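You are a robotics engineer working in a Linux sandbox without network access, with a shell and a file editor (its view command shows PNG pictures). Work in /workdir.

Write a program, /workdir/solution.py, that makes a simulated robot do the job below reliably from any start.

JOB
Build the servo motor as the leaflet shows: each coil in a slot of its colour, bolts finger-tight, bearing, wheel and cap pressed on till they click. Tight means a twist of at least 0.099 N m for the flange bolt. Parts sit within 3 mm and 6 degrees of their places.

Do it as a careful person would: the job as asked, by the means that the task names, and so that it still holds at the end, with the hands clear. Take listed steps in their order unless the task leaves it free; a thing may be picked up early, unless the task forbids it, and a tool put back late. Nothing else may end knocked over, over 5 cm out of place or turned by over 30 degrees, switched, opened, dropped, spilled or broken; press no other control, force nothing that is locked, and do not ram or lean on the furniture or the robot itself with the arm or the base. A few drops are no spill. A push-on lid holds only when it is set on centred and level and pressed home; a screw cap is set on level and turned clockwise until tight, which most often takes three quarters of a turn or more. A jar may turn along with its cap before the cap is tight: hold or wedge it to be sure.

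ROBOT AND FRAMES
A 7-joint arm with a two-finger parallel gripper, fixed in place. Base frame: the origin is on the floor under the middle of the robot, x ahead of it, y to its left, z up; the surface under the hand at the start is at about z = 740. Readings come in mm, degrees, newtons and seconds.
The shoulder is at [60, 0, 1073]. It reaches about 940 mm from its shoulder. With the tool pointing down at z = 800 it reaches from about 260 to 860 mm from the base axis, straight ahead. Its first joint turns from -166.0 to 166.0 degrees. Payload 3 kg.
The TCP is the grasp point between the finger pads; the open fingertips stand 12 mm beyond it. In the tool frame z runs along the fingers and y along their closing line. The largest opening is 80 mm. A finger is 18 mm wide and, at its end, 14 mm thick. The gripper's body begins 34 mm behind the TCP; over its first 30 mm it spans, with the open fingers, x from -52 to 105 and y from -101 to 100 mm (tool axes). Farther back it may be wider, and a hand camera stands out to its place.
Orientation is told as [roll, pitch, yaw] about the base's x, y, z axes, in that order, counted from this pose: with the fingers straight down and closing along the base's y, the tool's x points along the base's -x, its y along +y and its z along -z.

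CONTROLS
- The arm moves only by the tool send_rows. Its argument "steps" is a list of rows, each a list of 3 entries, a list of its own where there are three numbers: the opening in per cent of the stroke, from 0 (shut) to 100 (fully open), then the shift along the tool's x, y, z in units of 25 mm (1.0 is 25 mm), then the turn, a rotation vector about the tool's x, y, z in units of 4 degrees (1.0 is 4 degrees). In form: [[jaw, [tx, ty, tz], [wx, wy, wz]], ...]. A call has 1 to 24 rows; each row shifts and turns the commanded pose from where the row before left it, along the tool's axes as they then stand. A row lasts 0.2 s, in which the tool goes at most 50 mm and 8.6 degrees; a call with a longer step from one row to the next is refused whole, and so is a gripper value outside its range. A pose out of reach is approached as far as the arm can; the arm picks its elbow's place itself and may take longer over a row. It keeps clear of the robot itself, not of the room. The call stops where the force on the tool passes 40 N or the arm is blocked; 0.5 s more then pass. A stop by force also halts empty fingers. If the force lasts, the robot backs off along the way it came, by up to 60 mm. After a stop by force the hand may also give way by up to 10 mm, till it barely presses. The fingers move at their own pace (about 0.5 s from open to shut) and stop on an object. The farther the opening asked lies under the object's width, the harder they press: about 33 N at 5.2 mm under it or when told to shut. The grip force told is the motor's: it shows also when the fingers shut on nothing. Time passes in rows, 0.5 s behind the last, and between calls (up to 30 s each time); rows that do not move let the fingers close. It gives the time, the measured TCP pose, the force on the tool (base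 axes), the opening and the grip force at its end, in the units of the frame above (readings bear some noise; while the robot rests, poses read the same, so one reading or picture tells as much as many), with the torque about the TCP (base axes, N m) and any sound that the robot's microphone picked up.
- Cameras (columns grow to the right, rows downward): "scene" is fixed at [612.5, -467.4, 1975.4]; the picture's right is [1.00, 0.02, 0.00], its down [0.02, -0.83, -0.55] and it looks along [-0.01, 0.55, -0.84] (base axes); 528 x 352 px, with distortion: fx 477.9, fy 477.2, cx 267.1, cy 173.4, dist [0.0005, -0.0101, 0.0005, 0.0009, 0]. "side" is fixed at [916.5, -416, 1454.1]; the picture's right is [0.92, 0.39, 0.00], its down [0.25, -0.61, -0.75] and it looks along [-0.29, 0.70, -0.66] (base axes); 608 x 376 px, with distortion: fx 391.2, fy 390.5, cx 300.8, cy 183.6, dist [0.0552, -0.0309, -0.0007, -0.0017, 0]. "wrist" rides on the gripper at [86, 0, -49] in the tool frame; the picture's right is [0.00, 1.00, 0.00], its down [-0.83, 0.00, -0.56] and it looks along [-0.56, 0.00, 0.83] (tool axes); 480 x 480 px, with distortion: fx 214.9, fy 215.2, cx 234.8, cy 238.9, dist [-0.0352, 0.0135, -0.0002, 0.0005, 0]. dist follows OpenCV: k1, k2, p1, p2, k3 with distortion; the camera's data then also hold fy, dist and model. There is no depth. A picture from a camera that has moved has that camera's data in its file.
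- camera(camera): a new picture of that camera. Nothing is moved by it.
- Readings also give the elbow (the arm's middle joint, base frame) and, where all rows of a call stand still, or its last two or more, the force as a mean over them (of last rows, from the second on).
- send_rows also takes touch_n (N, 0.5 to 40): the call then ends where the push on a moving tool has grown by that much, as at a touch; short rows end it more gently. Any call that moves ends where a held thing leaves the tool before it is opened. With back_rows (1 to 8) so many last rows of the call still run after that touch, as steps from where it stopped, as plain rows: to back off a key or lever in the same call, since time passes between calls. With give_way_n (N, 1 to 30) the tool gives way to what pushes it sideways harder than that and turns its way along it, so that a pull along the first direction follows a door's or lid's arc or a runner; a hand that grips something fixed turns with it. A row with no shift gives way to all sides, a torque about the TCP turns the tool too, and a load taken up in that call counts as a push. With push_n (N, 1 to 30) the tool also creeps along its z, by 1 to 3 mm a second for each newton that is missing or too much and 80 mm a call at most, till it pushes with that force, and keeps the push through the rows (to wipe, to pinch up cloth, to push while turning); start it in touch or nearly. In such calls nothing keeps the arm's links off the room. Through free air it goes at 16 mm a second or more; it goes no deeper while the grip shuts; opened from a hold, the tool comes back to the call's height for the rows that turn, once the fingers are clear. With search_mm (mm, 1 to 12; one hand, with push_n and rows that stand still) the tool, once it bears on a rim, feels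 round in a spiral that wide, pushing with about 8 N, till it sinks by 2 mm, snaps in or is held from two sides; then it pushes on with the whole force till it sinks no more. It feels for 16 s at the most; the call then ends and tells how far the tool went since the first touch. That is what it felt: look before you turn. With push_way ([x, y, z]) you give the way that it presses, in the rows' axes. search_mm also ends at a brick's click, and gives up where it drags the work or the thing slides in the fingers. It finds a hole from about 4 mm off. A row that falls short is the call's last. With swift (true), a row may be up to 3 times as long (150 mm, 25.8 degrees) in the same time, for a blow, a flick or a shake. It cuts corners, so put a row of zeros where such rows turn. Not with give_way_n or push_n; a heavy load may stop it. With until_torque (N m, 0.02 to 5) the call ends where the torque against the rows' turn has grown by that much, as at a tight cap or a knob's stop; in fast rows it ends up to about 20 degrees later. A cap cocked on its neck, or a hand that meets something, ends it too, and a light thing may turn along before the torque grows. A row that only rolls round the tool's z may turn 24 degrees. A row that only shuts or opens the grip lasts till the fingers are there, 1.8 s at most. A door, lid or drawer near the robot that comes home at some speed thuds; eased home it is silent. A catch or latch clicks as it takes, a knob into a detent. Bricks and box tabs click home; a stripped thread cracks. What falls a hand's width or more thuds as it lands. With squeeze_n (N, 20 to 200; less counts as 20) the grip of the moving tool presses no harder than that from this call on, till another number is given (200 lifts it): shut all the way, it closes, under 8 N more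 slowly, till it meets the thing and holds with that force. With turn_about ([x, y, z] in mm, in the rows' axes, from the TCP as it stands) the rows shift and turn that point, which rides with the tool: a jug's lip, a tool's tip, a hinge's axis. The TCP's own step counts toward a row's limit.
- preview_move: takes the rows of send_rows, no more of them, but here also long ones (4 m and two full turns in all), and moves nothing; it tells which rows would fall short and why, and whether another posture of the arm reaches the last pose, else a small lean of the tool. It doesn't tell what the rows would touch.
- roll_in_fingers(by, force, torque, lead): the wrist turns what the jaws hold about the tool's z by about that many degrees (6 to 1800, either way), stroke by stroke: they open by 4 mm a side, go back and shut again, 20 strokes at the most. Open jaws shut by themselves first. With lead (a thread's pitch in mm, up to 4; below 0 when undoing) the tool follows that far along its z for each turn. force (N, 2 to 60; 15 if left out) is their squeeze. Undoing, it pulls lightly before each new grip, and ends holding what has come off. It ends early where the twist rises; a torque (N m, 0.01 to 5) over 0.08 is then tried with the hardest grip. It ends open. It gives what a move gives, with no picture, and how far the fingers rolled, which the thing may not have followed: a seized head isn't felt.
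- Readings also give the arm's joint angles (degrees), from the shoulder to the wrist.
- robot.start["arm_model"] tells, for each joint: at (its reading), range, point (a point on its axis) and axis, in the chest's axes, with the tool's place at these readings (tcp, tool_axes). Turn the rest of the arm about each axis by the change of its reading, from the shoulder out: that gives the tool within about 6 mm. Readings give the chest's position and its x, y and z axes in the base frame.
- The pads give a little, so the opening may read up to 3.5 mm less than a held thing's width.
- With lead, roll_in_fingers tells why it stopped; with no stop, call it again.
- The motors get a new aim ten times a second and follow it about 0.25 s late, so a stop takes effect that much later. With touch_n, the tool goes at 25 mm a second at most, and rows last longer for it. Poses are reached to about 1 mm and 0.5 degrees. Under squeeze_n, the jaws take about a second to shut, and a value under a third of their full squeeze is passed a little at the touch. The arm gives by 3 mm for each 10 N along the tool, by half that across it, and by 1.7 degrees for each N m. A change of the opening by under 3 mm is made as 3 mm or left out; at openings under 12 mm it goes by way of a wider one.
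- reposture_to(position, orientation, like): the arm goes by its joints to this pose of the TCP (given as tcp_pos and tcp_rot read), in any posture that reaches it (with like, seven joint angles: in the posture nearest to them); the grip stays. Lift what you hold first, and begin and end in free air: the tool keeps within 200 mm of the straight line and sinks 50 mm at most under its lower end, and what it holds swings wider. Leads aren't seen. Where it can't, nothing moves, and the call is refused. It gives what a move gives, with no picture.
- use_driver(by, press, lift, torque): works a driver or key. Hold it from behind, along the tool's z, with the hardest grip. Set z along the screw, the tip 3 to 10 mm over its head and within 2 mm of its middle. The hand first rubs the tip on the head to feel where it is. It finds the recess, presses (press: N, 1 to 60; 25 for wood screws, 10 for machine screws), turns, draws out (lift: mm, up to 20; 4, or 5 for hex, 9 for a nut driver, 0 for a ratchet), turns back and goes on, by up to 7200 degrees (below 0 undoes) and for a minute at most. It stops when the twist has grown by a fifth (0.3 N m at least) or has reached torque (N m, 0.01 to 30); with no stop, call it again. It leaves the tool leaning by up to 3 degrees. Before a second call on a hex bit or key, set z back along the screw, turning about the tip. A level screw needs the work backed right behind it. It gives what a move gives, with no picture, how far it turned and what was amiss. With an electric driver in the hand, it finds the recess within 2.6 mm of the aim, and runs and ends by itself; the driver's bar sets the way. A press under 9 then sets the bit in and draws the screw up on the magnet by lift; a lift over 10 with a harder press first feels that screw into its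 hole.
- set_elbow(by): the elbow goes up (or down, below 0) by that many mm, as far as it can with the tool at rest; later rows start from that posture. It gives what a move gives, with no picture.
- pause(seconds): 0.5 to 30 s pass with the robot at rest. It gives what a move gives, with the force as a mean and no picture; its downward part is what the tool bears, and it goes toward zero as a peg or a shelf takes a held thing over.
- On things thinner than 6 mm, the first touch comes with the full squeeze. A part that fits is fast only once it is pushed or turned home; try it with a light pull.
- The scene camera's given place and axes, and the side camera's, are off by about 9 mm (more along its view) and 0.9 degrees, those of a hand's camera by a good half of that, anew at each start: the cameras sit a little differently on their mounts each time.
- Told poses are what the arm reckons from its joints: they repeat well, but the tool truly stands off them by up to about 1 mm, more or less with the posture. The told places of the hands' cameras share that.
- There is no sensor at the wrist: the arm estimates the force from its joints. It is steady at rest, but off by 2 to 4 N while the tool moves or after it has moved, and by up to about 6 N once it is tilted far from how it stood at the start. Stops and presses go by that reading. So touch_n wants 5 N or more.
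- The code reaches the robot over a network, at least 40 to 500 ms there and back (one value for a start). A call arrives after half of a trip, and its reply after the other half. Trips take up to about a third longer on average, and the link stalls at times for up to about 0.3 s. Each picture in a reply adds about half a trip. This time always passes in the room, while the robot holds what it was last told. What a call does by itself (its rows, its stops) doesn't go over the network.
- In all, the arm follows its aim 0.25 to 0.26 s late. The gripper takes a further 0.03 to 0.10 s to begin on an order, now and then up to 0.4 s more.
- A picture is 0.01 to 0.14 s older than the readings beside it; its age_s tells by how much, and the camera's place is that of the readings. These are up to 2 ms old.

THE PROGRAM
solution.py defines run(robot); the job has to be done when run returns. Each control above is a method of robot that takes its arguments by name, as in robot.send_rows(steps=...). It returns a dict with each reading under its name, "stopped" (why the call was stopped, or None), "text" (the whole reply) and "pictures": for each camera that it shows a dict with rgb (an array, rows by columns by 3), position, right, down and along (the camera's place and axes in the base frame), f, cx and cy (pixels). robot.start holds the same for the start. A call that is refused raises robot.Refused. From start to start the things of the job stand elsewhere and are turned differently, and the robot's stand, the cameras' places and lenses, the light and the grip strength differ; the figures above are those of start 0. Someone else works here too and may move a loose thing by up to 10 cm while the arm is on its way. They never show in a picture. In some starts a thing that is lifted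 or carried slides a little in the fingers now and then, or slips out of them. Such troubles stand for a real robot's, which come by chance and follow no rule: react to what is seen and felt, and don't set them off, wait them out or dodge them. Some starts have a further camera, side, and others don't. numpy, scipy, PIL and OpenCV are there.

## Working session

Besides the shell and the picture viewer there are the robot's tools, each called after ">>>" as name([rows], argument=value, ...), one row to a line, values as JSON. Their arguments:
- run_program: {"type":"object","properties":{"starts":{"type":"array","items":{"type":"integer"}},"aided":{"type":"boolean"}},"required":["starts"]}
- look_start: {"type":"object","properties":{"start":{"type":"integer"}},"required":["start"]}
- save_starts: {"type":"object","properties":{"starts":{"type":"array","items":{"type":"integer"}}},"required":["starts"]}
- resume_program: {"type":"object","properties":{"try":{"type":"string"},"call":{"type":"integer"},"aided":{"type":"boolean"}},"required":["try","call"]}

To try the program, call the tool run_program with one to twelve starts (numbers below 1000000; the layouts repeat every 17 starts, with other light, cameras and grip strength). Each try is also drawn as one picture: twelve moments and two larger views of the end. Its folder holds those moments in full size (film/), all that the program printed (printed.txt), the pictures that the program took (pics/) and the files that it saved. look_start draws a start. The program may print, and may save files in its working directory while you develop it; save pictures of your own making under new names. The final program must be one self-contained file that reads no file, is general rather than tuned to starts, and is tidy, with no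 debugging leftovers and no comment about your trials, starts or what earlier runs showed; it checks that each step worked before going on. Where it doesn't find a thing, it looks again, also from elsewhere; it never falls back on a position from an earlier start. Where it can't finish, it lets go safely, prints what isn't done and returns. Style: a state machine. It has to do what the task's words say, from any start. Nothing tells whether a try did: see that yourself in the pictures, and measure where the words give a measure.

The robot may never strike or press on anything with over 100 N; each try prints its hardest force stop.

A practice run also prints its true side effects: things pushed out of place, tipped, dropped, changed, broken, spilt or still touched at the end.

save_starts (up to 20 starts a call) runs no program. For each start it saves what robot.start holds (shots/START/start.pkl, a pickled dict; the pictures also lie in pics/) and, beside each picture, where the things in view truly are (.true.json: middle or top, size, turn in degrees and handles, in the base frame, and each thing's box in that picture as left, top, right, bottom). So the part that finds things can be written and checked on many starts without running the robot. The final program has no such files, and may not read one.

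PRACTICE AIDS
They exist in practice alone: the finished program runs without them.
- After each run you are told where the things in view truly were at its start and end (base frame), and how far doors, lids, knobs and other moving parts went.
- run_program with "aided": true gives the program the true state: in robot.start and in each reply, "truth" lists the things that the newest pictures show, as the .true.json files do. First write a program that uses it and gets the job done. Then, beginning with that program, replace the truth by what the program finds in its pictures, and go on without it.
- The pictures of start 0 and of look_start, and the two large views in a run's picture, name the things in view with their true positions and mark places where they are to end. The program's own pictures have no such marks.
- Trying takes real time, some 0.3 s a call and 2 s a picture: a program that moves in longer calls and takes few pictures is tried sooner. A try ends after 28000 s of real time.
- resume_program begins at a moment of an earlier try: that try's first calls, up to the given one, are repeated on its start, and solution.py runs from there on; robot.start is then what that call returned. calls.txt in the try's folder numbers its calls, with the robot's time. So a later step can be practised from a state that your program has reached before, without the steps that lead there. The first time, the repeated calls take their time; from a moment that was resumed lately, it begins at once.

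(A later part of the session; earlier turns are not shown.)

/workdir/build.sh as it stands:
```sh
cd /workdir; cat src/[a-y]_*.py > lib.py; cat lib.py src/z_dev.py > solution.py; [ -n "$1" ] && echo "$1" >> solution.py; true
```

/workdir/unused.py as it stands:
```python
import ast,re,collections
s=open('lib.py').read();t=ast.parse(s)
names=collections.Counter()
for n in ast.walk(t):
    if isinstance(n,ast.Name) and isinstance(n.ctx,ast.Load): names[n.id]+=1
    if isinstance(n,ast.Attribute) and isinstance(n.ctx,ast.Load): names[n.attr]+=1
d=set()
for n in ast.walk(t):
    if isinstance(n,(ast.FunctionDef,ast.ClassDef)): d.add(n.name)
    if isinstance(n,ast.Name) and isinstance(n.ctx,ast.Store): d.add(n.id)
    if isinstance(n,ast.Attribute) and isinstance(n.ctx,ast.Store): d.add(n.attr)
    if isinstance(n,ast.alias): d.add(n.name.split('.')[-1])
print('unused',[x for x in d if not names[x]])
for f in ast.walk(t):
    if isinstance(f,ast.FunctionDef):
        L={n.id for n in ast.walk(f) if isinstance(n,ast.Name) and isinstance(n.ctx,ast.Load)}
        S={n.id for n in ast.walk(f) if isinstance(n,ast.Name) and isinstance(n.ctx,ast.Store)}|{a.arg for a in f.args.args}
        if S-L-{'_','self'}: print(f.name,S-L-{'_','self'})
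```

View /workdir/v/fin_024_start210.png

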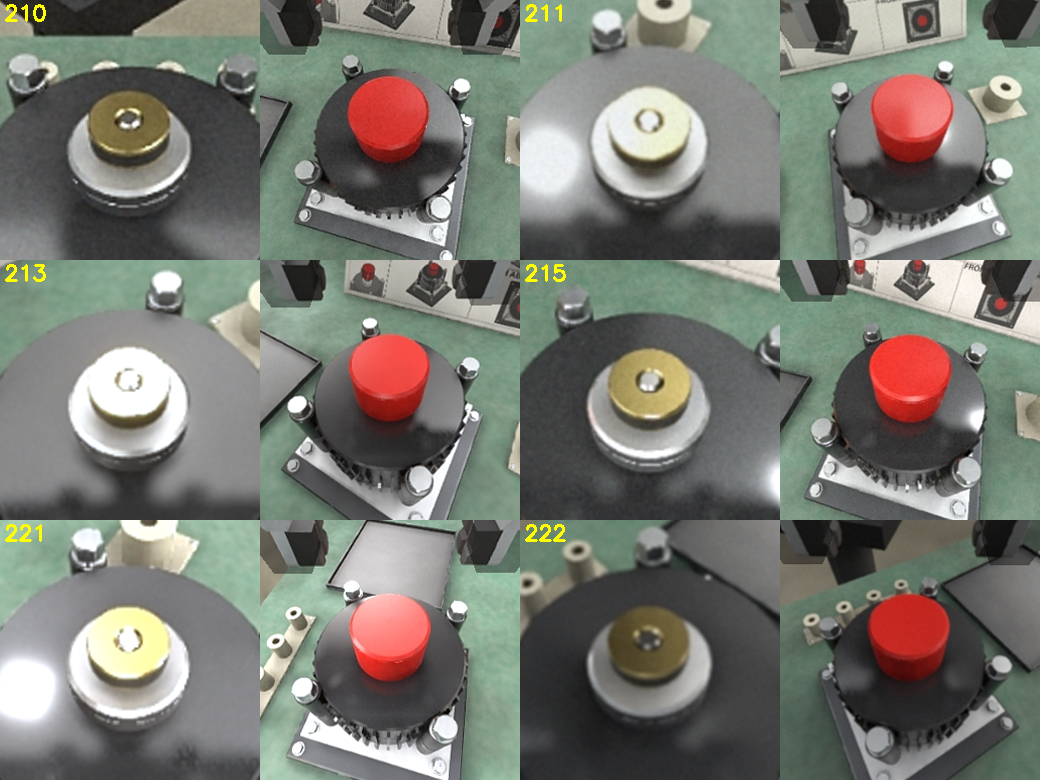

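View /workdir/v/fin_024_start223.png

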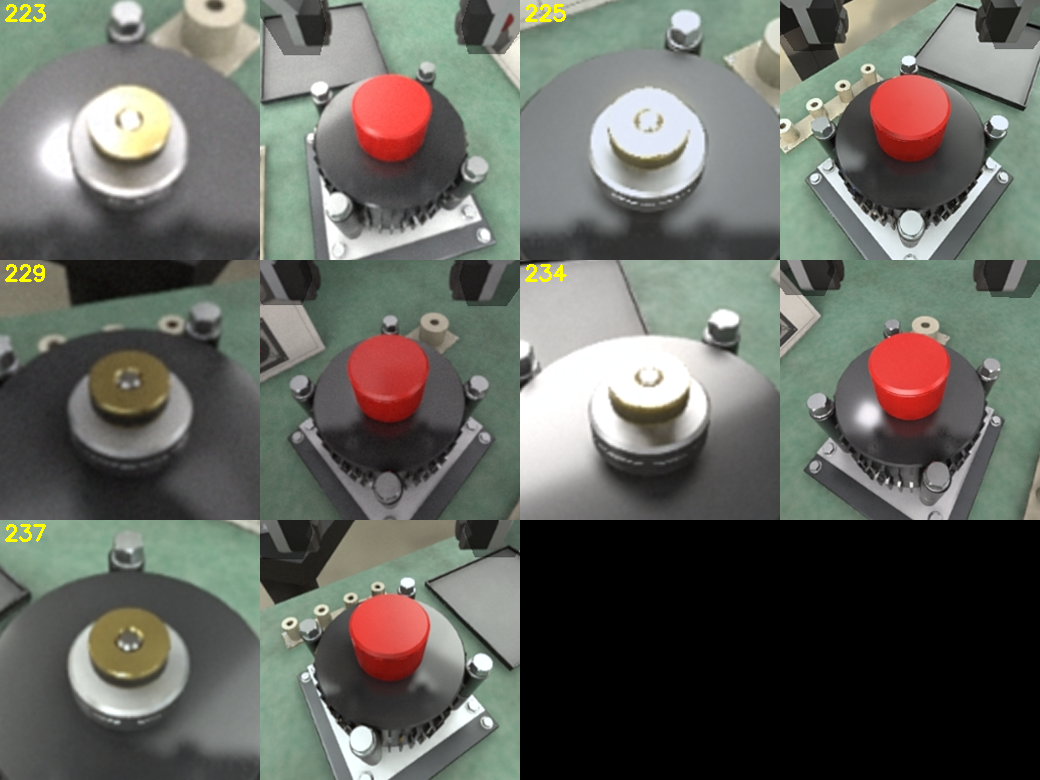

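```bash
cd /workdir && sh build.sh && python3 unused.py; awk 'length>120' lib.py; timeout 400 python3 fake.py 3 | tail -3; cp lib.py solution.py; cp lib.py good_027.py; cmp lib.py solution.py && wc -l solution.py; diff good_024.py solution.py
```

```text
unused ['numpy', '_', '__init__']
outline {'eye', 'step'}
The motor is built.
2249 solution.py
982a983
> PROPPED = frozen([np.tan(np.radians(tilt)) * heading(way) + Z for tilt, way in grid([10, 20, 30, 40], [0, 22, 45, 68])])
984,986c985,987
<          LEAFLET: [frozen([Y])], REAR: [STANDING], RING: [STANDING, LEANING[:3]], BEARING: [STANDING, LEANING[:6]],
<          WHEEL: [STANDING, LEANING[:6]], CAP: [frozen([Z, X]), LEANING[:5]],
<          ROTOR: [frozen([Z, X, (1, 0, 0.41), (1, 0, -0.36)])],
---
>          LEAFLET: [frozen([Y])], REAR: [STANDING, PROPPED], RING: [STANDING, LEANING[:3]],
>          BEARING: [STANDING, LEANING[:6]], WHEEL: [STANDING, LEANING[:6]], CAP: [frozen([Z, X]), LEANING[:5]],
>          ROTOR: [frozen([Z, X, (1, 0, 0.41), (1, 0, -0.36)]), LEANING[:8]],
1171c1172
<         flips = [] if thing.tilt < 8 or model in (RING, BEARING, WHEEL) else [X, Y, Z] if model.period else [X]
---
>         flips = [] if thing.tilt < 8 or model in (RING, BEARING, WHEEL, REAR) else [X, Y, Z] if model.period else [X]
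1574c1575
<         return [float(self.jaw), (step[:3, 3] / 25).tolist(), (rotation_vector(step[:3, :3]) / 4).tolist()]
---
>         return [min(float(self.jaw), 100.0), (step[:3, 3] / 25).tolist(), (rotation_vector(step[:3, :3]) / 4).tolist()]
1600c1601
<         self.jaw = min(opening / 0.8, 100.0)
---
>         self.jaw = opening / 0.8
```

>>> run_program(starts=[238,239,240,241,242,243,244,248,251,252,253,254])

```text
start 238: the program ran to its end; ended at 1843 s after 699 calls; force stops 0; side effects: none; picture: runs/027_start238/film.png
truly, at the start (base frame, mm): red coil middle [539.0, 412.0, 771.0], turned 109.0 degrees; yellow coil middle [359.0, 252.0, 771.0], turned -91.0 degrees; blue coil middle [252.0, 391.0, 771.0], turned 40.0 degrees; red coil middle [353.0, 674.0, 771.0], turned 42.0 degrees; yellow coil middle [536.0, 447.0, 772.0], turned -45.0 degrees; blue coil middle [392.0, 505.0, 774.0], turned 51.0 degrees; red coil middle [223.0, 598.0, 771.0], turned 149.0 degrees; yellow coil middle [527.0, 227.0, 771.0], turned 136.0 degrees; blue coil middle [489.0, 594.0, 771.0], turned -49.0 degrees; servo rotor middle [873.0, 292.0, 810.0], turned -6.0 degrees; busbar ring middle [714.0, 410.0, 747.0], turned 64.0 degrees; rear housing middle [946.0, 93.0, 766.0], turned 6.0 degrees; sealed bearing middle [777.0, 123.0, 745.0], turned -57.0 degrees; flange bolt middle [177.0, 467.0, 746.0], turned -150.0 degrees; flange bolt middle [613.0, 160.0, 746.0], turned -30.0 degrees; flange bolt middle [450.0, 319.0, 746.0], turned 20.0 degrees
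truly, at the end (base frame, mm): red coil middle [570.0, 297.0, 823.0], turned -145.0 degrees; yellow coil middle [591.0, 282.0, 823.0], turned -106.0 degrees; blue coil middle [622.0, 349.0, 823.0], turned 55.0 degrees; red coil middle [635.0, 303.0, 823.0], turned -25.0 degrees; yellow coil middle [637.0, 328.0, 823.0], turned 15.0 degrees; blue coil middle [617.0, 285.0, 823.0], turned -65.0 degrees; red coil middle [598.0, 356.0, 823.0], turned 95.0 degrees; yellow coil middle [575.0, 345.0, 823.0], turned 135.0 degrees; blue coil middle [564.0, 322.0, 823.0], turned 175.0 degrees; servo rotor middle [601.0, 318.0, 826.0], turned 1.0 degrees; busbar ring middle [602.0, 318.0, 855.0], turned 114.0 degrees; rear housing middle [601.0, 318.0, 858.0], turned -45.0 degrees; sealed bearing middle [601.0, 318.0, 871.0], turned -36.0 degrees; flange bolt middle [667.0, 318.0, 851.0], turned -108.0 degrees; flange bolt middle [601.0, 384.0, 851.0], turned -116.0 degrees; flange bolt middle [535.0, 318.0, 851.0], turned 101.0 degrees
The motor is built.

start 239: the program ran to its end; ended at 1586 s after 552 calls; force stops 0; side effects: none; picture: runs/027_start239/film.png
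truly, at the start (base frame, mm): red coil middle [528.0, 610.0, 771.0], turned 80.0 degrees; yellow coil middle [273.0, 355.0, 771.0], turned 123.0 degrees; blue coil middle [304.0, 450.0, 774.0], turned 113.0 degrees; red coil middle [404.0, 655.0, 771.0], turned 60.0 degrees; yellow coil middle [310.0, 321.0, 771.0], turned 110.0 degrees; blue coil middle [151.0, 472.0, 771.0], turned 28.0 degrees; red coil middle [351.0, 781.0, 771.0], turned 118.0 degrees; yellow coil middle [544.0, 553.0, 771.0], turned 117.0 degrees; blue coil middle [155.0, 681.0, 771.0], turned -53.0 degrees; servo rotor middle [771.0, 375.0, 810.0], turned -88.0 degrees; busbar ring middle [762.0, 170.0, 747.0], turned -89.0 degrees; rear housing middle [879.0, 299.0, 766.0], turned 34.0 degrees; sealed bearing middle [626.0, 250.0, 745.0], turned -70.0 degrees; flange bolt middle [548.0, 96.0, 746.0], turned -132.0 degrees; flange bolt middle [615.0, 536.0, 746.0], turned 137.0 degrees; flange bolt middle [649.0, 364.0, 746.0], turned -32.0 degrees
truly, at the end (base frame, mm): red coil middle [564.0, 373.0, 823.0], turned -25.0 degrees; yellow coil middle [521.0, 353.0, 823.0], turned -106.0 degrees; blue coil middle [552.0, 420.0, 823.0], turned 54.0 degrees; red coil middle [527.0, 426.0, 823.0], turned 95.0 degrees; yellow coil middle [504.0, 416.0, 823.0], turned 135.0 degrees; blue coil middle [546.0, 355.0, 823.0], turned -65.0 degrees; red coil middle [500.0, 368.0, 823.0], turned -145.0 degrees; yellow coil middle [567.0, 399.0, 823.0], turned 15.0 degrees; blue coil middle [493.0, 392.0, 823.0], turned 174.0 degrees; servo rotor middle [530.0, 389.0, 826.0], turned -70.0 degrees; busbar ring middle [531.0, 388.0, 855.0], turned -12.0 degrees; rear housing middle [530.0, 389.0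, 858.0], turned -45.0 degrees; sealed bearing middle [530.0, 389.0, 871.0], turned -63.0 degrees; flange bolt middle [530.0, 323.0, 851.0], turned -76.0 degrees; flange bolt middle [464.0, 389.0, 851.0], turned -119.0 degrees; flange bolt middle [596.0, 389.0, 851.0], turned -100.0 degrees
The motor is built.

start 240: the program ran to its end; ended at 1743 s after 585 calls; force stops 0; side effects: none; picture: runs/027_start240/film.png
truly, at the start (base frame, mm): red coil middle [504.0, 600.0, 771.0], turned 173.0 degrees; yellow coil middle [267.0, 306.0, 771.0], turned 122.0 degrees; blue coil middle [129.0, 650.0, 771.0], turned -26.0 degrees; red coil middle [183.0, 483.0, 774.0], turned 156.0 degrees; yellow coil middle [351.0, 631.0, 751.0], turned -58.0 degrees; blue coil middle [387.0, 249.0, 774.0], turned 42.0 degrees; red coil middle [448.0, 543.0, 771.0], turned -82.0 degrees; yellow coil middle [116.0, 427.0, 771.0], turned 63.0 degrees; blue coil middle [518.0, 520.0, 771.0], turned 30.0 degrees; servo rotor middle [597.0, 366.0, 810.0], turned -36.0 degrees; busbar ring middle [512.0, 238.0, 747.0], turned -128.0 degrees; rear housing middle [848.0, 166.0, 766.0], turned 54.0 degrees; sealed bearing middle [704.0, 356.0, 745.0], turned -133.0 degrees; flange bolt middle [444.0, 125.0, 746.0], turned -167.0 degrees; flange bolt middle [412.0, 189.0, 746.0], turned 122.0 degrees; flange bolt middle [223.0, 363.0, 746.0], turned -109.0 degrees
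truly, at the end (base frame, mm): red coil middle [493.0, 373.0, 823.0], turned -25.0 degrees; yellow coil middle [433.0, 415.0, 823.0], turned 134.0 degrees; blue coil middle [475.0, 355.0, 823.0], turned -65.0 degrees; red coil middle [456.0, 426.0, 823.0], turned 95.0 degrees; yellow coil middle [450.0, 353.0, 823.0], turned -105.0 degrees; blue coil middle [481.0, 420.0, 823.0], turned 55.0 degrees; red coil middle [429.0, 367.0, 823.0], turned -145.0 degrees; yellow coil middle [496.0, 399.0, 823.0], turned 15.0 degrees; blue coil middle [422.0, 392.0, 823.0], turned 175.0 degrees; servo rotor middle [459.0, 389.0, 826.0], turned -30.0 degrees; busbar ring middle [459.0, 389.0, 855.0], turned -126.0 degrees; rear housing middle [459.0, 389.0, 858.0], turned 135.0 degrees; sealed bearing middle [459.0, 389.0, 871.0], turned -111.0 degrees; flange bolt middle [460.0, 323.0, 851.0], turned -73.0 degrees; flange bolt middle [394.0, 389.0, 851.0], turned -57.0 degrees; flange bolt middle [526.0, 389.0, 851.0], turned -82.0 degrees
The motor is built.

start 241: the program ran to its end; ended at 1752 s after 586 calls; force stops 0; side effects: none; picture: runs/027_start241/film.png
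truly, at the start (base frame, mm): red coil middle [510.0, 562.0, 771.0], turned -93.0 degrees; yellow coil middle [215.0, 667.0, 774.0], turned 121.0 degrees; blue coil middle [84.0, 488.0, 771.0], turned -74.0 degrees; red coil middle [316.0, 716.0, 771.0], turned 72.0 degrees; yellow coil middle [95.0, 589.0, 774.0], turned -27.0 degrees; blue coil middle [271.0, 502.0, 771.0], turned -20.0 degrees; red coil middle [460.0, 619.0, 771.0], turned -131.0 degrees; yellow coil middle [-62.0, 647.0, 771.0], turned -44.0 degrees; blue coil middle [17.0, 569.0, 771.0], turned -158.0 degrees; servo rotor middle [667.0, 413.0, 810.0], turned -106.0 degrees; busbar ring middle [576.0, 228.0, 747.0], turned -19.0 degrees; rear housing middle [801.0, 243.0, 766.0], turned -26.0 degrees; sealed bearing middle [371.0, 190.0, 745.0], turned 82.0 degrees; flange bolt middle [313.0, 339.0, 749.0], turned 100.0 degrees; flange bolt middle [319.0, 232.0, 746.0], turned -135.0 degrees; flange bolt middle [368.0, 631.0, 746.0], turned -15.0 degrees
truly, at the end (base frame, mm): red coil middle [423.0, 444.0, 823.0], turned -25.0 degrees; yellow coil middle [363.0, 487.0, 823.0], turned 135.0 degrees; blue coil middle [405.0, 426.0, 823.0], turned -65.0 degrees; red coil middle [386.0, 497.0, 823.0], turned 96.0 degrees; yellow coil middle [379.0, 423.0, 823.0], turned -105.0 degrees; blue coil middle [410.0, 490.0, 823.0], turned 55.0 degrees; red coil middle [358.0, 438.0, 823.0], turned -145.0 degrees; yellow coil middle [425.0, 469.0, 823.0], turned 16.0 degrees; blue coil middle [352.0, 463.0, 823.0], turned 175.0 degrees; servo rotor middle [389.0, 460.0, 826.0], turned -86.0 degrees; busbar ring middle [389.0, 459.0, 855.0], turned 10.0 degrees; rear housing middle [389.0, 460.0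, 858.0], turned 45.0 degrees; sealed bearing middle [389.0, 460.0, 871.0], turned 113.0 degrees; flange bolt middle [455.0, 460.0, 851.0], turned 125.0 degrees; flange bolt middle [389.0, 394.0, 851.0], turned -72.0 degrees; flange bolt middle [323.0, 460.0, 851.0], turned 93.0 degrees
Mishaps: 3 x bolt dropped in carry
The motor is built.

start 242: the program ran to its end; ended at 2210 s after 866 calls; force stops 1, the hardest at 40 N; side effects: none; picture: runs/027_start242/film.png
truly, at the start (base frame, mm): red coil middle [674.0, -38.0, 771.0], turned 131.0 degrees; yellow coil middle [770.0, -77.0, 771.0], turned -10.0 degrees; blue coil middle [465.0, 241.0, 771.0], turned 121.0 degrees; red coil middle [586.0, 179.0, 774.0], turned 88.0 degrees; yellow coil middle [635.0, 134.0, 774.0], turned 32.0 degrees; blue coil middle [819.0, -42.0, 771.0], turned -87.0 degrees; red coil middle [582.0, -41.0, 771.0], turned 21.0 degrees; yellow coil middle [788.0, 153.0, 771.0], turned 176.0 degrees; blue coil middle [610.0, 79.0, 774.0], turned 163.0 degrees; servo rotor middle [821.0, -438.0, 765.0], turned -140.0 degrees; busbar ring middle [709.0, -513.0, 747.0], turned -6.0 degrees; rear housing middle [548.0, -608.0, 766.0], turned -127.0 degrees; sealed bearing middle [462.0, -301.0, 745.0], turned 78.0 degrees; flange bolt middle [810.0, -144.0, 746.0], turned -52.0 degrees; flange bolt middle [762.0, -207.0, 746.0], turned -56.0 degrees; flange bolt middle [507.0, -98.0, 748.0], turned 125.0 degrees
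truly, at the end (base frame, mm): red coil middle [613.0, -143.0, 823.0], turned 170.0 degrees; yellow coil middle [682.0, -169.0, 823.0], turned -29.0 degrees; red coil middle [663.0, -185.0, 823.0], turned -69.0 degrees; yellow coil middle [650.0, -112.0, 823.0], turned 90.0 degrees; blue coil middle [687.0, -143.0, 823.0], turned 10.0 degrees; red coil middle [674.0, -121.0, 823.0], turned 50.0 degrees; yellow coil middle [618.0, -169.0, 823.0], turned -150.0 degrees; blue coil middle [637.0, -185.0, 823.0], turned -110.0 degrees; servo rotor middle [650.0, -150.0, 826.0], turned -33.0 degrees; busbar ring middle [650.0, -150.0, 855.0], turned 48.0 degrees; rear housing middle [650.0, -150.0, 858.0], turned -90.0 degrees; sealed bearing middle [650.0, -150.0, 871.0], turned 106.0 degrees; flange bolt middle [697.0, -103.0, 851.0], turned 22.0 degrees; flange bolt middle [603.0, -103.0, 851.0], turned -178.0 degrees; flange bolt middle [697.0, -197.0, 851.0], turned -94.0 degrees; flange bolt middle [603.0, -197.0, 851.0], turned -104.0 degrees
Mishaps: 1 x yellow coil dropped in carry, 4 x bolt missed in grasp, 1 x bolt dropped in carry, 1 x bolt dropped in grasp
The motor is built.

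start 243: the program ran to its end; ended at 1599 s after 533 calls; force stops 0; side effects: none; picture: runs/027_start243/film.png
truly, at the start (base frame, mm): red coil middle [529.0, -24.0, 774.0], turned -90.0 degrees; yellow coil middle [461.0, 156.0, 771.0], turned -89.0 degrees; blue coil middle [813.0, 92.0, 771.0], turned 179.0 degrees; red coil middle [659.0, 218.0, 771.0], turned 68.0 degrees; yellow coil middle [810.0, -87.0, 771.0], turned 79.0 degrees; blue coil middle [540.0, -227.0, 771.0], turned 82.0 degrees; red coil middle [437.0, -13.0, 771.0], turned 179.0 degrees; yellow coil middle [590.0, 145.0, 774.0], turned 178.0 degrees; blue coil middle [662.0, -77.0, 771.0], turned -90.0 degrees; servo rotor middle [798.0, -203.0, 810.0], turned 101.0 degrees; busbar ring middle [836.0, -330.0, 747.0], turned -131.0 degrees; rear housing middle [623.0, -520.0, 766.0], turned -46.0 degrees; sealed bearing middle [468.0, -371.0, 745.0], turned 36.0 degrees; flange bolt middle [560.0, -75.0, 746.0], turned 111.0 degrees; flange bolt middle [498.0, -445.0, 746.0], turned 180.0 degrees; flange bolt middle [485.0, -59.0, 746.0], turned 53.0 degrees
truly, at the end (base frame, mm): red coil middle [663.0, -235.0, 823.0], turned -70.0 degrees; yellow coil middle [618.0, -218.0, 823.0], turned -150.0 degrees; blue coil middle [686.0, -194.0, 823.0], turned 10.0 degrees; red coil middle [674.0, -171.0, 823.0], turned 49.0 degrees; yellow coil middle [683.0, -219.0, 823.0], turned -30.0 degrees; blue coil middle [626.0, -171.0, 823.0], turned 130.0 degrees; red coil middle [613.0, -194.0, 823.0], turned 170.0 degrees; yellow coil middle [650.0, -163.0, 823.0], turned 89.0 degrees; blue coil middle [638.0, -235.0, 823.0], turned -110.0 degrees; servo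 rotor middle [650.0, -200.0, 826.0], turned 109.0 degrees; busbar ring middle [651.0, -200.0, 855.0], turned -129.0 degrees; rear housing middle [650.0, -200.0, 858.0], turned 0.0 degrees; sealed bearing middle [650.0, -200.0, 871.0], turned 52.0 degrees; flange bolt middle [697.0, -153.0, 851.0], turned 58.0 degrees; flange bolt middle [603.0, -153.0, 851.0], turned -154.0 degrees; flange bolt middle [603.0, -247.0, 851.0], turned -153.0 degrees
The motor is built.

start 244: the program ran to its end; ended at 1829 s after 694 calls; force stops 0; side effects: none; picture: runs/027_start244/film.png
truly, at the start (base frame, mm): red coil middle [120.0, 571.0, 774.0], turned -105.0 degrees; yellow coil middle [190.0, 417.0, 765.0], turned -154.0 degrees; blue coil middle [113.0, 459.0, 771.0], turned -13.0 degrees; red coil middle [-97.0, 673.0, 771.0], turned -177.0 degrees; yellow coil middle [-11.0, 783.0, 771.0], turned -172.0 degrees; blue coil middle [236.0, 758.0, 771.0], turned 169.0 degrees; red coil middle [100.0, 838.0, 771.0], turned 1.0 degrees; yellow coil middle [185.0, 736.0, 751.0], turned 145.0 degrees; blue coil middle [294.0, 614.0, 771.0], turned 82.0 degrees; servo rotor middle [517.0, 179.0, 810.0], turned 170.0 degrees; busbar ring middle [413.0, 361.0, 747.0], turned 12.0 degrees; rear housing middle [687.0, 297.0, 766.0], turned -66.0 degrees; sealed bearing middle [417.0, 220.0, 745.0], turned -41.0 degrees; flange bolt middle [333.0, 270.0, 746.0], turned -119.0 degrees; flange bolt middle [3.0, 510.0, 746.0], turned -162.0 degrees; flange bolt middle [486.0, 497.0, 746.0], turned -121.0 degrees
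truly, at the end (base frame, mm): red coil middle [288.0, 438.0, 823.0], turned -146.0 degrees; yellow coil middle [292.0, 487.0, 823.0], turned 135.0 degrees; blue coil middle [334.0, 426.0, 823.0], turned -65.0 degrees; red coil middle [315.0, 497.0, 823.0], turned 95.0 degrees; yellow coil middle [354.0, 469.0, 823.0], turned 16.0 degrees; blue coil middle [281.0, 463.0, 823.0], turned 175.0 degrees; red coil middle [352.0, 444.0, 823.0], turned -25.0 degrees; yellow coil middle [308.0, 423.0, 823.0], turned -105.0 degrees; blue coil middle [339.0, 490.0, 823.0], turned 55.0 degrees; servo rotor middle [318.0, 460.0, 826.0], turned -149.0 degrees; busbar ring middle [317.0, 460.0, 855.0], turned 25.0 degrees; rear housing middle [318.0, 460.0, 858.0], turned -45.0 degrees; sealed bearing middle [318.0, 460.0, 871.0], turned -8.0 degrees; flange bolt middle [384.0, 460.0, 851.0], turned -94.0 degrees; flange bolt middle [318.0, 394.0, 851.0], turned -22.0 degrees; flange bolt middle [252.0, 460.0, 851.0], turned 118.0 degrees
Mishaps: 1 x bearing dropped in grasp, 1 x cap dropped in carry
The motor is built.

start 248: the program ran to its end; ended at 1665 s after 583 calls; force stops 0; side effects: none; picture: runs/027_start248/film.png
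truly, at the start (base frame, mm): red coil middle [40.0, 513.0, 771.0], turned -98.0 degrees; yellow coil middle [328.0, 406.0, 771.0], turned -160.0 degrees; blue coil middle [138.0, 437.0, 771.0], turned 13.0 degrees; red coil middle [68.0, 653.0, 771.0], turned 178.0 degrees; yellow coil middle [413.0, 511.0, 771.0], turned -139.0 degrees; blue coil middle [235.0, 338.0, 771.0], turned -5.0 degrees; red coil middle [446.0, 613.0, 771.0], turned -13.0 degrees; yellow coil middle [235.0, 625.0, 774.0], turned -2.0 degrees; blue coil middle [262.0, 559.0, 774.0], turned -66.0 degrees; servo rotor middle [507.0, 568.0, 810.0], turned 55.0 degrees; busbar ring middle [564.0, 238.0, 747.0], turned 167.0 degrees; rear housing middle [800.0, 317.0, 766.0], turned -123.0 degrees; sealed bearing middle [424.0, 92.0, 745.0], turned 115.0 degrees; flange bolt middle [383.0, 195.0, 746.0], turned -115.0 degrees; flange bolt middle [356.0, 316.0, 746.0], turned -3.0 degrees; flange bolt middle [564.0, 440.0, 746.0], turned 76.0 degrees
truly, at the end (base frame, mm): red coil middle [429.0, 368.0, 823.0], turned -145.0 degrees; yellow coil middle [433.0, 416.0, 823.0], turned 135.0 degrees; blue coil middle [481.0, 420.0, 823.0], turned 55.0 degrees; red coil middle [456.0, 426.0, 823.0], turned 95.0 degrees; yellow coil middle [450.0, 353.0, 823.0], turned -105.0 degrees; blue coil middle [476.0, 355.0, 823.0], turned -65.0 degrees; red coil middle [493.0, 373.0, 823.0], turned -25.0 degrees; yellow coil middle [496.0, 399.0, 823.0], turned 16.0 degrees; blue coil middle [422.0, 393.0, 823.0], turned 175.0 degrees; servo rotor middle [459.0, 389.0, 826.0], turned 45.0 degrees; busbar ring middle [460.0, 388.0, 855.0], turned -173.0 degrees; rear housing middle [459.0, 389.0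, 858.0], turned -135.0 degrees; sealed bearing middle [459.0, 389.0, 871.0], turned 159.0 degrees; flange bolt middle [460.0, 323.0, 851.0], turned 17.0 degrees; flange bolt middle [394.0, 389.0, 851.0], turned 126.0 degrees; flange bolt middle [526.0, 389.0, 851.0], turned -111.0 degrees
The motor is built.

start 251: the program ran to its end; ended at 1558 s after 543 calls; force stops 0; side effects: none; picture: runs/027_start251/film.png
truly, at the start (base frame, mm): red coil middle [370.0, 471.0, 771.0], turned 137.0 degrees; yellow coil middle [244.0, 433.0, 774.0], turned 19.0 degrees; blue coil middle [514.0, 512.0, 771.0], turned -84.0 degrees; red coil middle [147.0, 406.0, 771.0], turned -40.0 degrees; yellow coil middle [397.0, 580.0, 771.0], turned 11.0 degrees; blue coil middle [199.0, 351.0, 771.0], turned 73.0 degrees; red coil middle [261.0, 773.0, 771.0], turned 131.0 degrees; yellow coil middle [289.0, 377.0, 771.0], turned 36.0 degrees; blue coil middle [225.0, 525.0, 774.0], turned 109.0 degrees; servo rotor middle [779.0, 369.0, 810.0], turned -31.0 degrees; busbar ring middle [761.0, 253.0, 747.0], turned 38.0 degrees; rear housing middle [670.0, 121.0, 766.0], turned -91.0 degrees; sealed bearing middle [400.0, 157.0, 745.0], turned -152.0 degrees; flange bolt middle [453.0, 230.0, 746.0], turned 129.0 degrees; flange bolt middle [244.0, 302.0, 746.0], turned -149.0 degrees; flange bolt middle [551.0, 452.0, 751.0], turned 13.0 degrees
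truly, at the end (base frame, mm): red coil middle [457.0, 426.0, 823.0], turned 95.0 degrees; yellow coil middle [450.0, 353.0, 823.0], turned -105.0 degrees; blue coil middle [422.0, 393.0, 823.0], turned 175.0 degrees; red coil middle [494.0, 373.0, 823.0], turned -25.0 degrees; yellow coil middle [433.0, 415.0, 823.0], turned 136.0 degrees; blue coil middle [481.0, 419.0, 823.0], turned 57.0 degrees; red coil middle [430.0, 368.0, 823.0], turned -146.0 degrees; yellow coil middle [496.0, 399.0, 823.0], turned 15.0 degrees; blue coil middle [476.0, 355.0, 823.0], turned -65.0 degrees; servo rotor middle [459.0, 389.0, 826.0], turned 1.0 degrees; busbar ring middle [460.0, 388.0, 855.0], turned 150.0 degrees; rear housing middle [459.0, 389.0, 858.0], turned -45.0 degrees; sealed bearing middle [459.0, 389.0, 871.0], turned -120.0 degrees; flange bolt middle [460.0, 323.0, 851.0], turned -111.0 degrees; flange bolt middle [526.0, 389.0, 851.0], turned -83.0 degrees; flange bolt middle [394.0, 389.0, 851.0], turned 135.0 degrees
The motor is built.

start 252: the program ran to its end; ended at 1477 s after 505 calls; force stops 0; side effects: none; picture: runs/027_start252/film.png
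truly, at the start (base frame, mm): red coil middle [86.0, 478.0, 771.0], turned -90.0 degrees; yellow coil middle [500.0, 586.0, 771.0], turned -64.0 degrees; blue coil middle [204.0, 389.0, 771.0], turned 152.0 degrees; red coil middle [85.0, 612.0, 771.0], turned -52.0 degrees; yellow coil middle [285.0, 480.0, 774.0], turned -27.0 degrees; blue coil middle [370.0, 454.0, 771.0], turned 88.0 degrees; red coil middle [411.0, 628.0, 771.0], turned 156.0 degrees; yellow coil middle [237.0, 541.0, 774.0], turned -53.0 degrees; blue coil middle [427.0, 271.0, 771.0], turned 32.0 degrees; servo rotor middle [638.0, 409.0, 810.0], turned 89.0 degrees; busbar ring middle [483.0, 101.0, 747.0], turned 121.0 degrees; rear housing middle [795.0, 181.0, 766.0], turned -66.0 degrees; sealed bearing middle [537.0, 507.0, 745.0], turned 27.0 degrees; flange bolt middle [528.0, 231.0, 746.0], turned -44.0 degrees; flange bolt middle [151.0, 416.0, 746.0], turned -82.0 degrees; flange bolt middle [618.0, 243.0, 746.0], turned 74.0 degrees
truly, at the end (base frame, mm): red coil middle [429.0, 367.0, 823.0], turned -144.0 degrees; yellow coil middle [433.0, 416.0, 823.0], turned 134.0 degrees; blue coil middle [475.0, 355.0, 823.0], turned -65.0 degrees; red coil middle [493.0, 373.0, 823.0], turned -26.0 degrees; yellow coil middle [450.0, 353.0, 823.0], turned -105.0 degrees; blue coil middle [422.0, 392.0, 823.0], turned 174.0 degrees; red coil middle [456.0, 426.0, 823.0], turned 94.0 degrees; yellow coil middle [496.0, 398.0, 823.0], turned 16.0 degrees; blue coil middle [481.0, 420.0, 823.0], turned 55.0 degrees; servo rotor middle [460.0, 389.0, 826.0], turned 92.0 degrees; busbar ring middle [460.0, 389.0, 855.0], turned 170.0 degrees; rear housing middle [460.0, 389.0,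 858.0], turned -45.0 degrees; sealed bearing middle [460.0, 389.0, 871.0], turned 18.0 degrees; flange bolt middle [394.0, 389.0, 851.0], turned 104.0 degrees; flange bolt middle [460.0, 323.0, 851.0], turned -62.0 degrees; flange bolt middle [460.0, 455.0, 851.0], turned -20.0 degrees
The motor is built.

start 253: the program ran to its end; ended at 1649 s after 620 calls; force stops 0; side effects: none; picture: runs/027_start253/film.png
truly, at the start (base frame, mm): red coil middle [375.0, 479.0, 774.0], turned 53.0 degrees; yellow coil middle [106.0, 460.0, 771.0], turned -149.0 degrees; blue coil middle [524.0, 485.0, 771.0], turned 112.0 degrees; red coil middle [152.0, 421.0, 771.0], turned -147.0 degrees; yellow coil middle [437.0, 579.0, 771.0], turned -34.0 degrees; blue coil middle [285.0, 278.0, 771.0], turned 82.0 degrees; red coil middle [383.0, 306.0, 771.0], turned 135.0 degrees; yellow coil middle [373.0, 626.0, 771.0], turned 86.0 degrees; blue coil middle [675.0, 375.0, 771.0], turned -142.0 degrees; servo rotor middle [475.0, 202.0, 810.0], turned -40.0 degrees; busbar ring middle [569.0, 147.0, 747.0], turned -140.0 degrees; rear housing middle [857.0, 238.0, 766.0], turned -87.0 degrees; sealed bearing middle [794.0, 28.0, 745.0], turned 167.0 degrees; flange bolt middle [595.0, 464.0, 746.0], turned 129.0 degrees; flange bolt middle [633.0, 204.0, 746.0], turned -170.0 degrees; flange bolt middle [230.0, 352.0, 746.0], turned -69.0 degrees
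truly, at the end (base frame, mm): red coil middle [564.0, 303.0, 823.0], turned -25.0 degrees; yellow coil middle [504.0, 345.0, 823.0], turned 134.0 degrees; blue coil middle [546.0, 284.0, 823.0], turned -65.0 degrees; red coil middle [499.0, 297.0, 823.0], turned -145.0 degrees; yellow coil middle [566.0, 328.0, 823.0], turned 16.0 degrees; blue coil middle [552.0, 349.0, 823.0], turned 56.0 degrees; red coil middle [527.0, 356.0, 823.0], turned 95.0 degrees; yellow coil middle [521.0, 282.0, 823.0], turned -104.0 degrees; blue coil middle [493.0, 322.0, 823.0], turned 175.0 degrees; servo rotor middle [530.0, 318.0, 826.0], turned -37.0 degrees; busbar ring middle [529.0, 318.0, 855.0], turned -126.0 degrees; rear housing middle [530.0, 318.0, 858.0], turned -45.0 degrees; sealed bearing middle [530.0, 318.0, 871.0], turned -142.0 degrees; flange bolt middle [530.0, 384.0, 851.0], turned 106.0 degrees; flange bolt middle [464.0, 318.0, 851.0], turned -165.0 degrees; flange bolt middle [530.0, 252.0, 851.0], turned -81.0 degrees
Mishaps: 1 x bearing missed in grasp, 1 x bearing dropped in carry, 1 x bolt dropped in carry
The motor is built.

start 254: the program ran to its end; ended at 2247 s after 737 calls; force stops 2, the hardest at 49 N; side effects: none; picture: runs/027_start254/film.png
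truly, at the start (base frame, mm): red coil middle [431.0, 587.0, 771.0], turned -51.0 degrees; yellow coil middle [257.0, 503.0, 771.0], turned 99.0 degrees; blue coil middle [332.0, 559.0, 771.0], turned 141.0 degrees; red coil middle [137.0, 408.0, 771.0], turned -93.0 degrees; yellow coil middle [359.0, 662.0, 771.0], turned -92.0 degrees; blue coil middle [166.0, 804.0, 751.0], turned -173.0 degrees; red coil middle [180.0, 361.0, 751.0], turned -68.0 degrees; yellow coil middle [327.0, 347.0, 771.0], turned 19.0 degrees; blue coil middle [39.0, 715.0, 771.0], turned 0.0 degrees; servo rotor middle [599.0, 421.0, 810.0], turned -49.0 degrees; busbar ring middle [450.0, 334.0, 747.0], turned -108.0 degrees; rear housing middle [789.0, 277.0, 766.0], turned -157.0 degrees; sealed bearing middle [379.0, 237.0, 745.0], turned 14.0 degrees; flange bolt middle [302.0, 234.0, 746.0], turned -74.0 degrees; flange bolt middle [92.0, 463.0, 746.0], turned 93.0 degrees; flange bolt middle [508.0, 429.0, 746.0], turned -82.0 degrees
truly, at the end (base frame, mm): red coil middle [358.0, 438.0, 823.0], turned -146.0 degrees; yellow coil middle [362.0, 486.0, 823.0], turned 134.0 degrees; blue coil middle [351.0, 463.0, 823.0], turned 174.0 degrees; red coil middle [423.0, 444.0, 823.0], turned -24.0 degrees; yellow coil middle [380.0, 423.0, 823.0], turned -105.0 degrees; blue coil middle [410.0, 490.0, 823.0], turned 54.0 degrees; red coil middle [385.0, 497.0, 823.0], turned 95.0 degrees; yellow coil middle [425.0, 469.0, 823.0], turned 14.0 degrees; blue coil middle [405.0, 426.0, 823.0], turned -64.0 degrees; servo rotor middle [389.0, 460.0, 826.0], turned -48.0 degrees; busbar ring middle [388.0, 459.0, 855.0], turned -101.0 degrees; rear housing middle [389.0, 460.0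, 858.0], turned -135.0 degrees; sealed bearing middle [389.0, 460.0, 871.0], turned 39.0 degrees; flange bolt middle [389.0, 394.0, 851.0], turned -76.0 degrees; flange bolt middle [455.0, 460.0, 851.0], turned -28.0 degrees; flange bolt middle [389.0, 526.0, 851.0], turned 105.0 degrees
Mishaps: 1 x red coil dropped in grasp, 1 x bolt dropped in carry, 2 x bolt missed in grasp
The motor is built.
```

```bash
cd /workdir; (python3 fin.py 027_start238 027_start239 027_start240 027_start241 027_start242 027_start243 > /tmp/f1.txt 2>&1) & 
cd /workdir; python3 fin.py 027_start244 027_start248 027_start251 027_start252 027_start253 027_start254 > /tmp/f2.txt 2>&1; wait; cat /tmp/f1.txt /tmp/f2.txt; cat coil.py; timeout 200 python3 coil.py 027_start242 blue 625.8 -121.1 130; awk '{$1="";$2="";print}' runs/027_start254/calls.txt | sort | uniq -c; ls runs/027_start254 runs/027_start254/film
```

```text
027_start238 pics 10 rear [-0.5   0.11 91.85] bolts 82.3(0.52) 82.3(0.63) 82.7(0.61) 82.7(0.67) wheel [ -0.81  -0.1  146.12] tilt2.0 s0.77 cap [  0.8    0.57 129.47] tilt1.0 s0.80
027_start239 pics 10 rear [ 0.62  0.29 91.65] bolts 82.8(0.71) 82.7(0.72) 82.7(0.38) 82.6(0.67) wheel [ -0.09   0.02 147.38] tilt1.5 s0.67 cap [  0.28   0.08 130.23] tilt0.1 s0.83
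027_start240 pics 10 rear [-0.17  0.12 92.01] bolts 81.9(0.67) 82.0(0.66) 80.6(0.68) 80.5(0.68) wheel [  0.03  -0.03 146.75] tilt0.4 s0.74 cap [ -0.71   0.45 129.68] tilt0.5 s0.85
027_start241 pics 10 rear [-0.35  0.11 92.06] bolts 82.5(0.56) 82.2(0.71) 81.8(0.75) 82.8(0.53) wheel [  0.13  -0.11 147.11] tilt0.4 s0.74 cap [  0.1   -0.08 130.58] tilt0.4 s0.84
027_start242 pics 10 rear [ 0.39  0.28 92.04] bolts 82.2(0.69) 82.4(0.69) 81.4(0.51) 82.6(0.66) wheel [  0.26   0.3  146.42] tilt0.5 s0.77 cap [ -0.2    0.2  130.23] tilt0.5 s0.75
027_start243 pics 10 rear [ 0.33  0.35 92.18] bolts 81.9(0.52) 82.7(0.52) 82.2(0.64) 82.8(0.68) wheel [  0.15   0.11 147.33] tilt2.3 s0.73 cap [ -0.1    0.05 130.41] tilt0.3 s0.85
027_start244 pics 22 rear [-0.72 -0.49 91.4 ] bolts 82.6(0.46) 82.6(0.58) 82.4(0.62) 81.7(0.68) wheel [ -0.63  -0.09 146.74] tilt3.1 s0.84 cap [ -0.31  -0.27 130.5 ] tilt2.3 s0.68
027_start248 pics 10 rear [ 0.32  0.   92.06] bolts 81.8(0.45) 82.7(0.76) 82.2(0.77) 82.6(0.52) wheel [  0.33  -0.31 146.6 ] tilt1.5 s0.79 cap [ -0.36  -0.68 131.3 ] tilt0.5 s0.83
027_start251 pics 10 rear [-0.24  0.28 92.35] bolts 82.4(0.59) 82.6(0.66) 81.6(0.64) 82.6(0.64) wheel [ -0.14   0.   146.68] tilt0.2 s0.83 cap [ -0.21   0.18 130.73] tilt0.3 s0.86
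027_start252 pics 10 rear [-0.26  0.18 92.18] bolts 82.7(0.62) 82.7(0.67) 82.4(0.58) 82.3(0.60) wheel [ -0.61  -0.09 146.34] tilt1.1 s0.72 cap [ -0.04   0.33 130.29] tilt0.6 s0.73
027_start253 pics 10 rear [-0.29  0.46 91.87] bolts 82.4(0.60) 82.9(0.71) 82.0(0.74) 82.4(0.49) wheel [  0.27   0.57 146.29] tilt0.9 s0.79 cap [  0.5    0.07 130.8 ] tilt0.4 s0.85
027_start254 pics 10 rear [-0.23  0.31 91.93] bolts 82.4(0.26) 81.3(0.70) 81.6(0.72) 81.4(0.67) wheel [ -0.17   0.05 146.02] tilt1.4 s0.73 cap [ -0.49  -0.17 130.49] tilt0.4 s0.83
"python3 coil.py RUN colour x y yaw: best agreement of a seated coil over the run's pictures"
from od import *
import glob
name,col,x,y,yaw=sys.argv[1:];t=Thing(MODELS[col+' coil'],shift(float(x),float(y),792.)@turn(Z,float(yaw)));H=Thing(HOUSING,shift(t.pose[:3,3]*[1,1,0]-37.7*heading(float(yaw))+TABLE*Z))
F=sorted(glob.glob(f'/workdir/runs/{name}/pics/*_wrist.png'),key=lambda f:int(os.path.basename(f).split('_')[0]))[1:];out=[]
for f in F:
    p=json.load(open(f[:-3]+'json'));p['rgb']=cv2.imread(f)[:,:,::-1];v=View(p)
    if length(v.eye-t.middle)<220 and v.covers(t.middle[None]).all():
        u=Thing(t.model,t.pose);grope(u,[v],[H],(3,3,3,2,2,2));fit(u,[v],[H],(2,2,2,2,2,2));out.append((rate(u,[v],[H]) or 0,os.path.basename(f),v,u))
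out.sort(key=lambda o:-o[0]);print([(round(float(o[0]),2),o[1]) for o in out[:4]]);sheet([draw(o[2],[o[3]],H.pose[:3,3]+105*Z,75,340,[H]) for o in out[:2]],2,'q')
[(0.55, '331_wrist.png'), (0.45, '288_wrist.png'), (0.42, '373_wrist.png'), (0.41, '269_wrist.png')]
    200   s camera
     16   s reposture_to
     12   s roll_in_fingers
    509   s send_rows
runs/027_start254:
calls.txt
film
film.png
pics
printed.txt
solution.py

runs/027_start254/film:
00_0s.png
01_70s.png
02_157s.png
03_235s.png
04_345s.png
05_478s.png
06_729s.png
07_1008s.png
08_1317s.png
09_1567s.png
10_1911s.png
11_2247s.png
```

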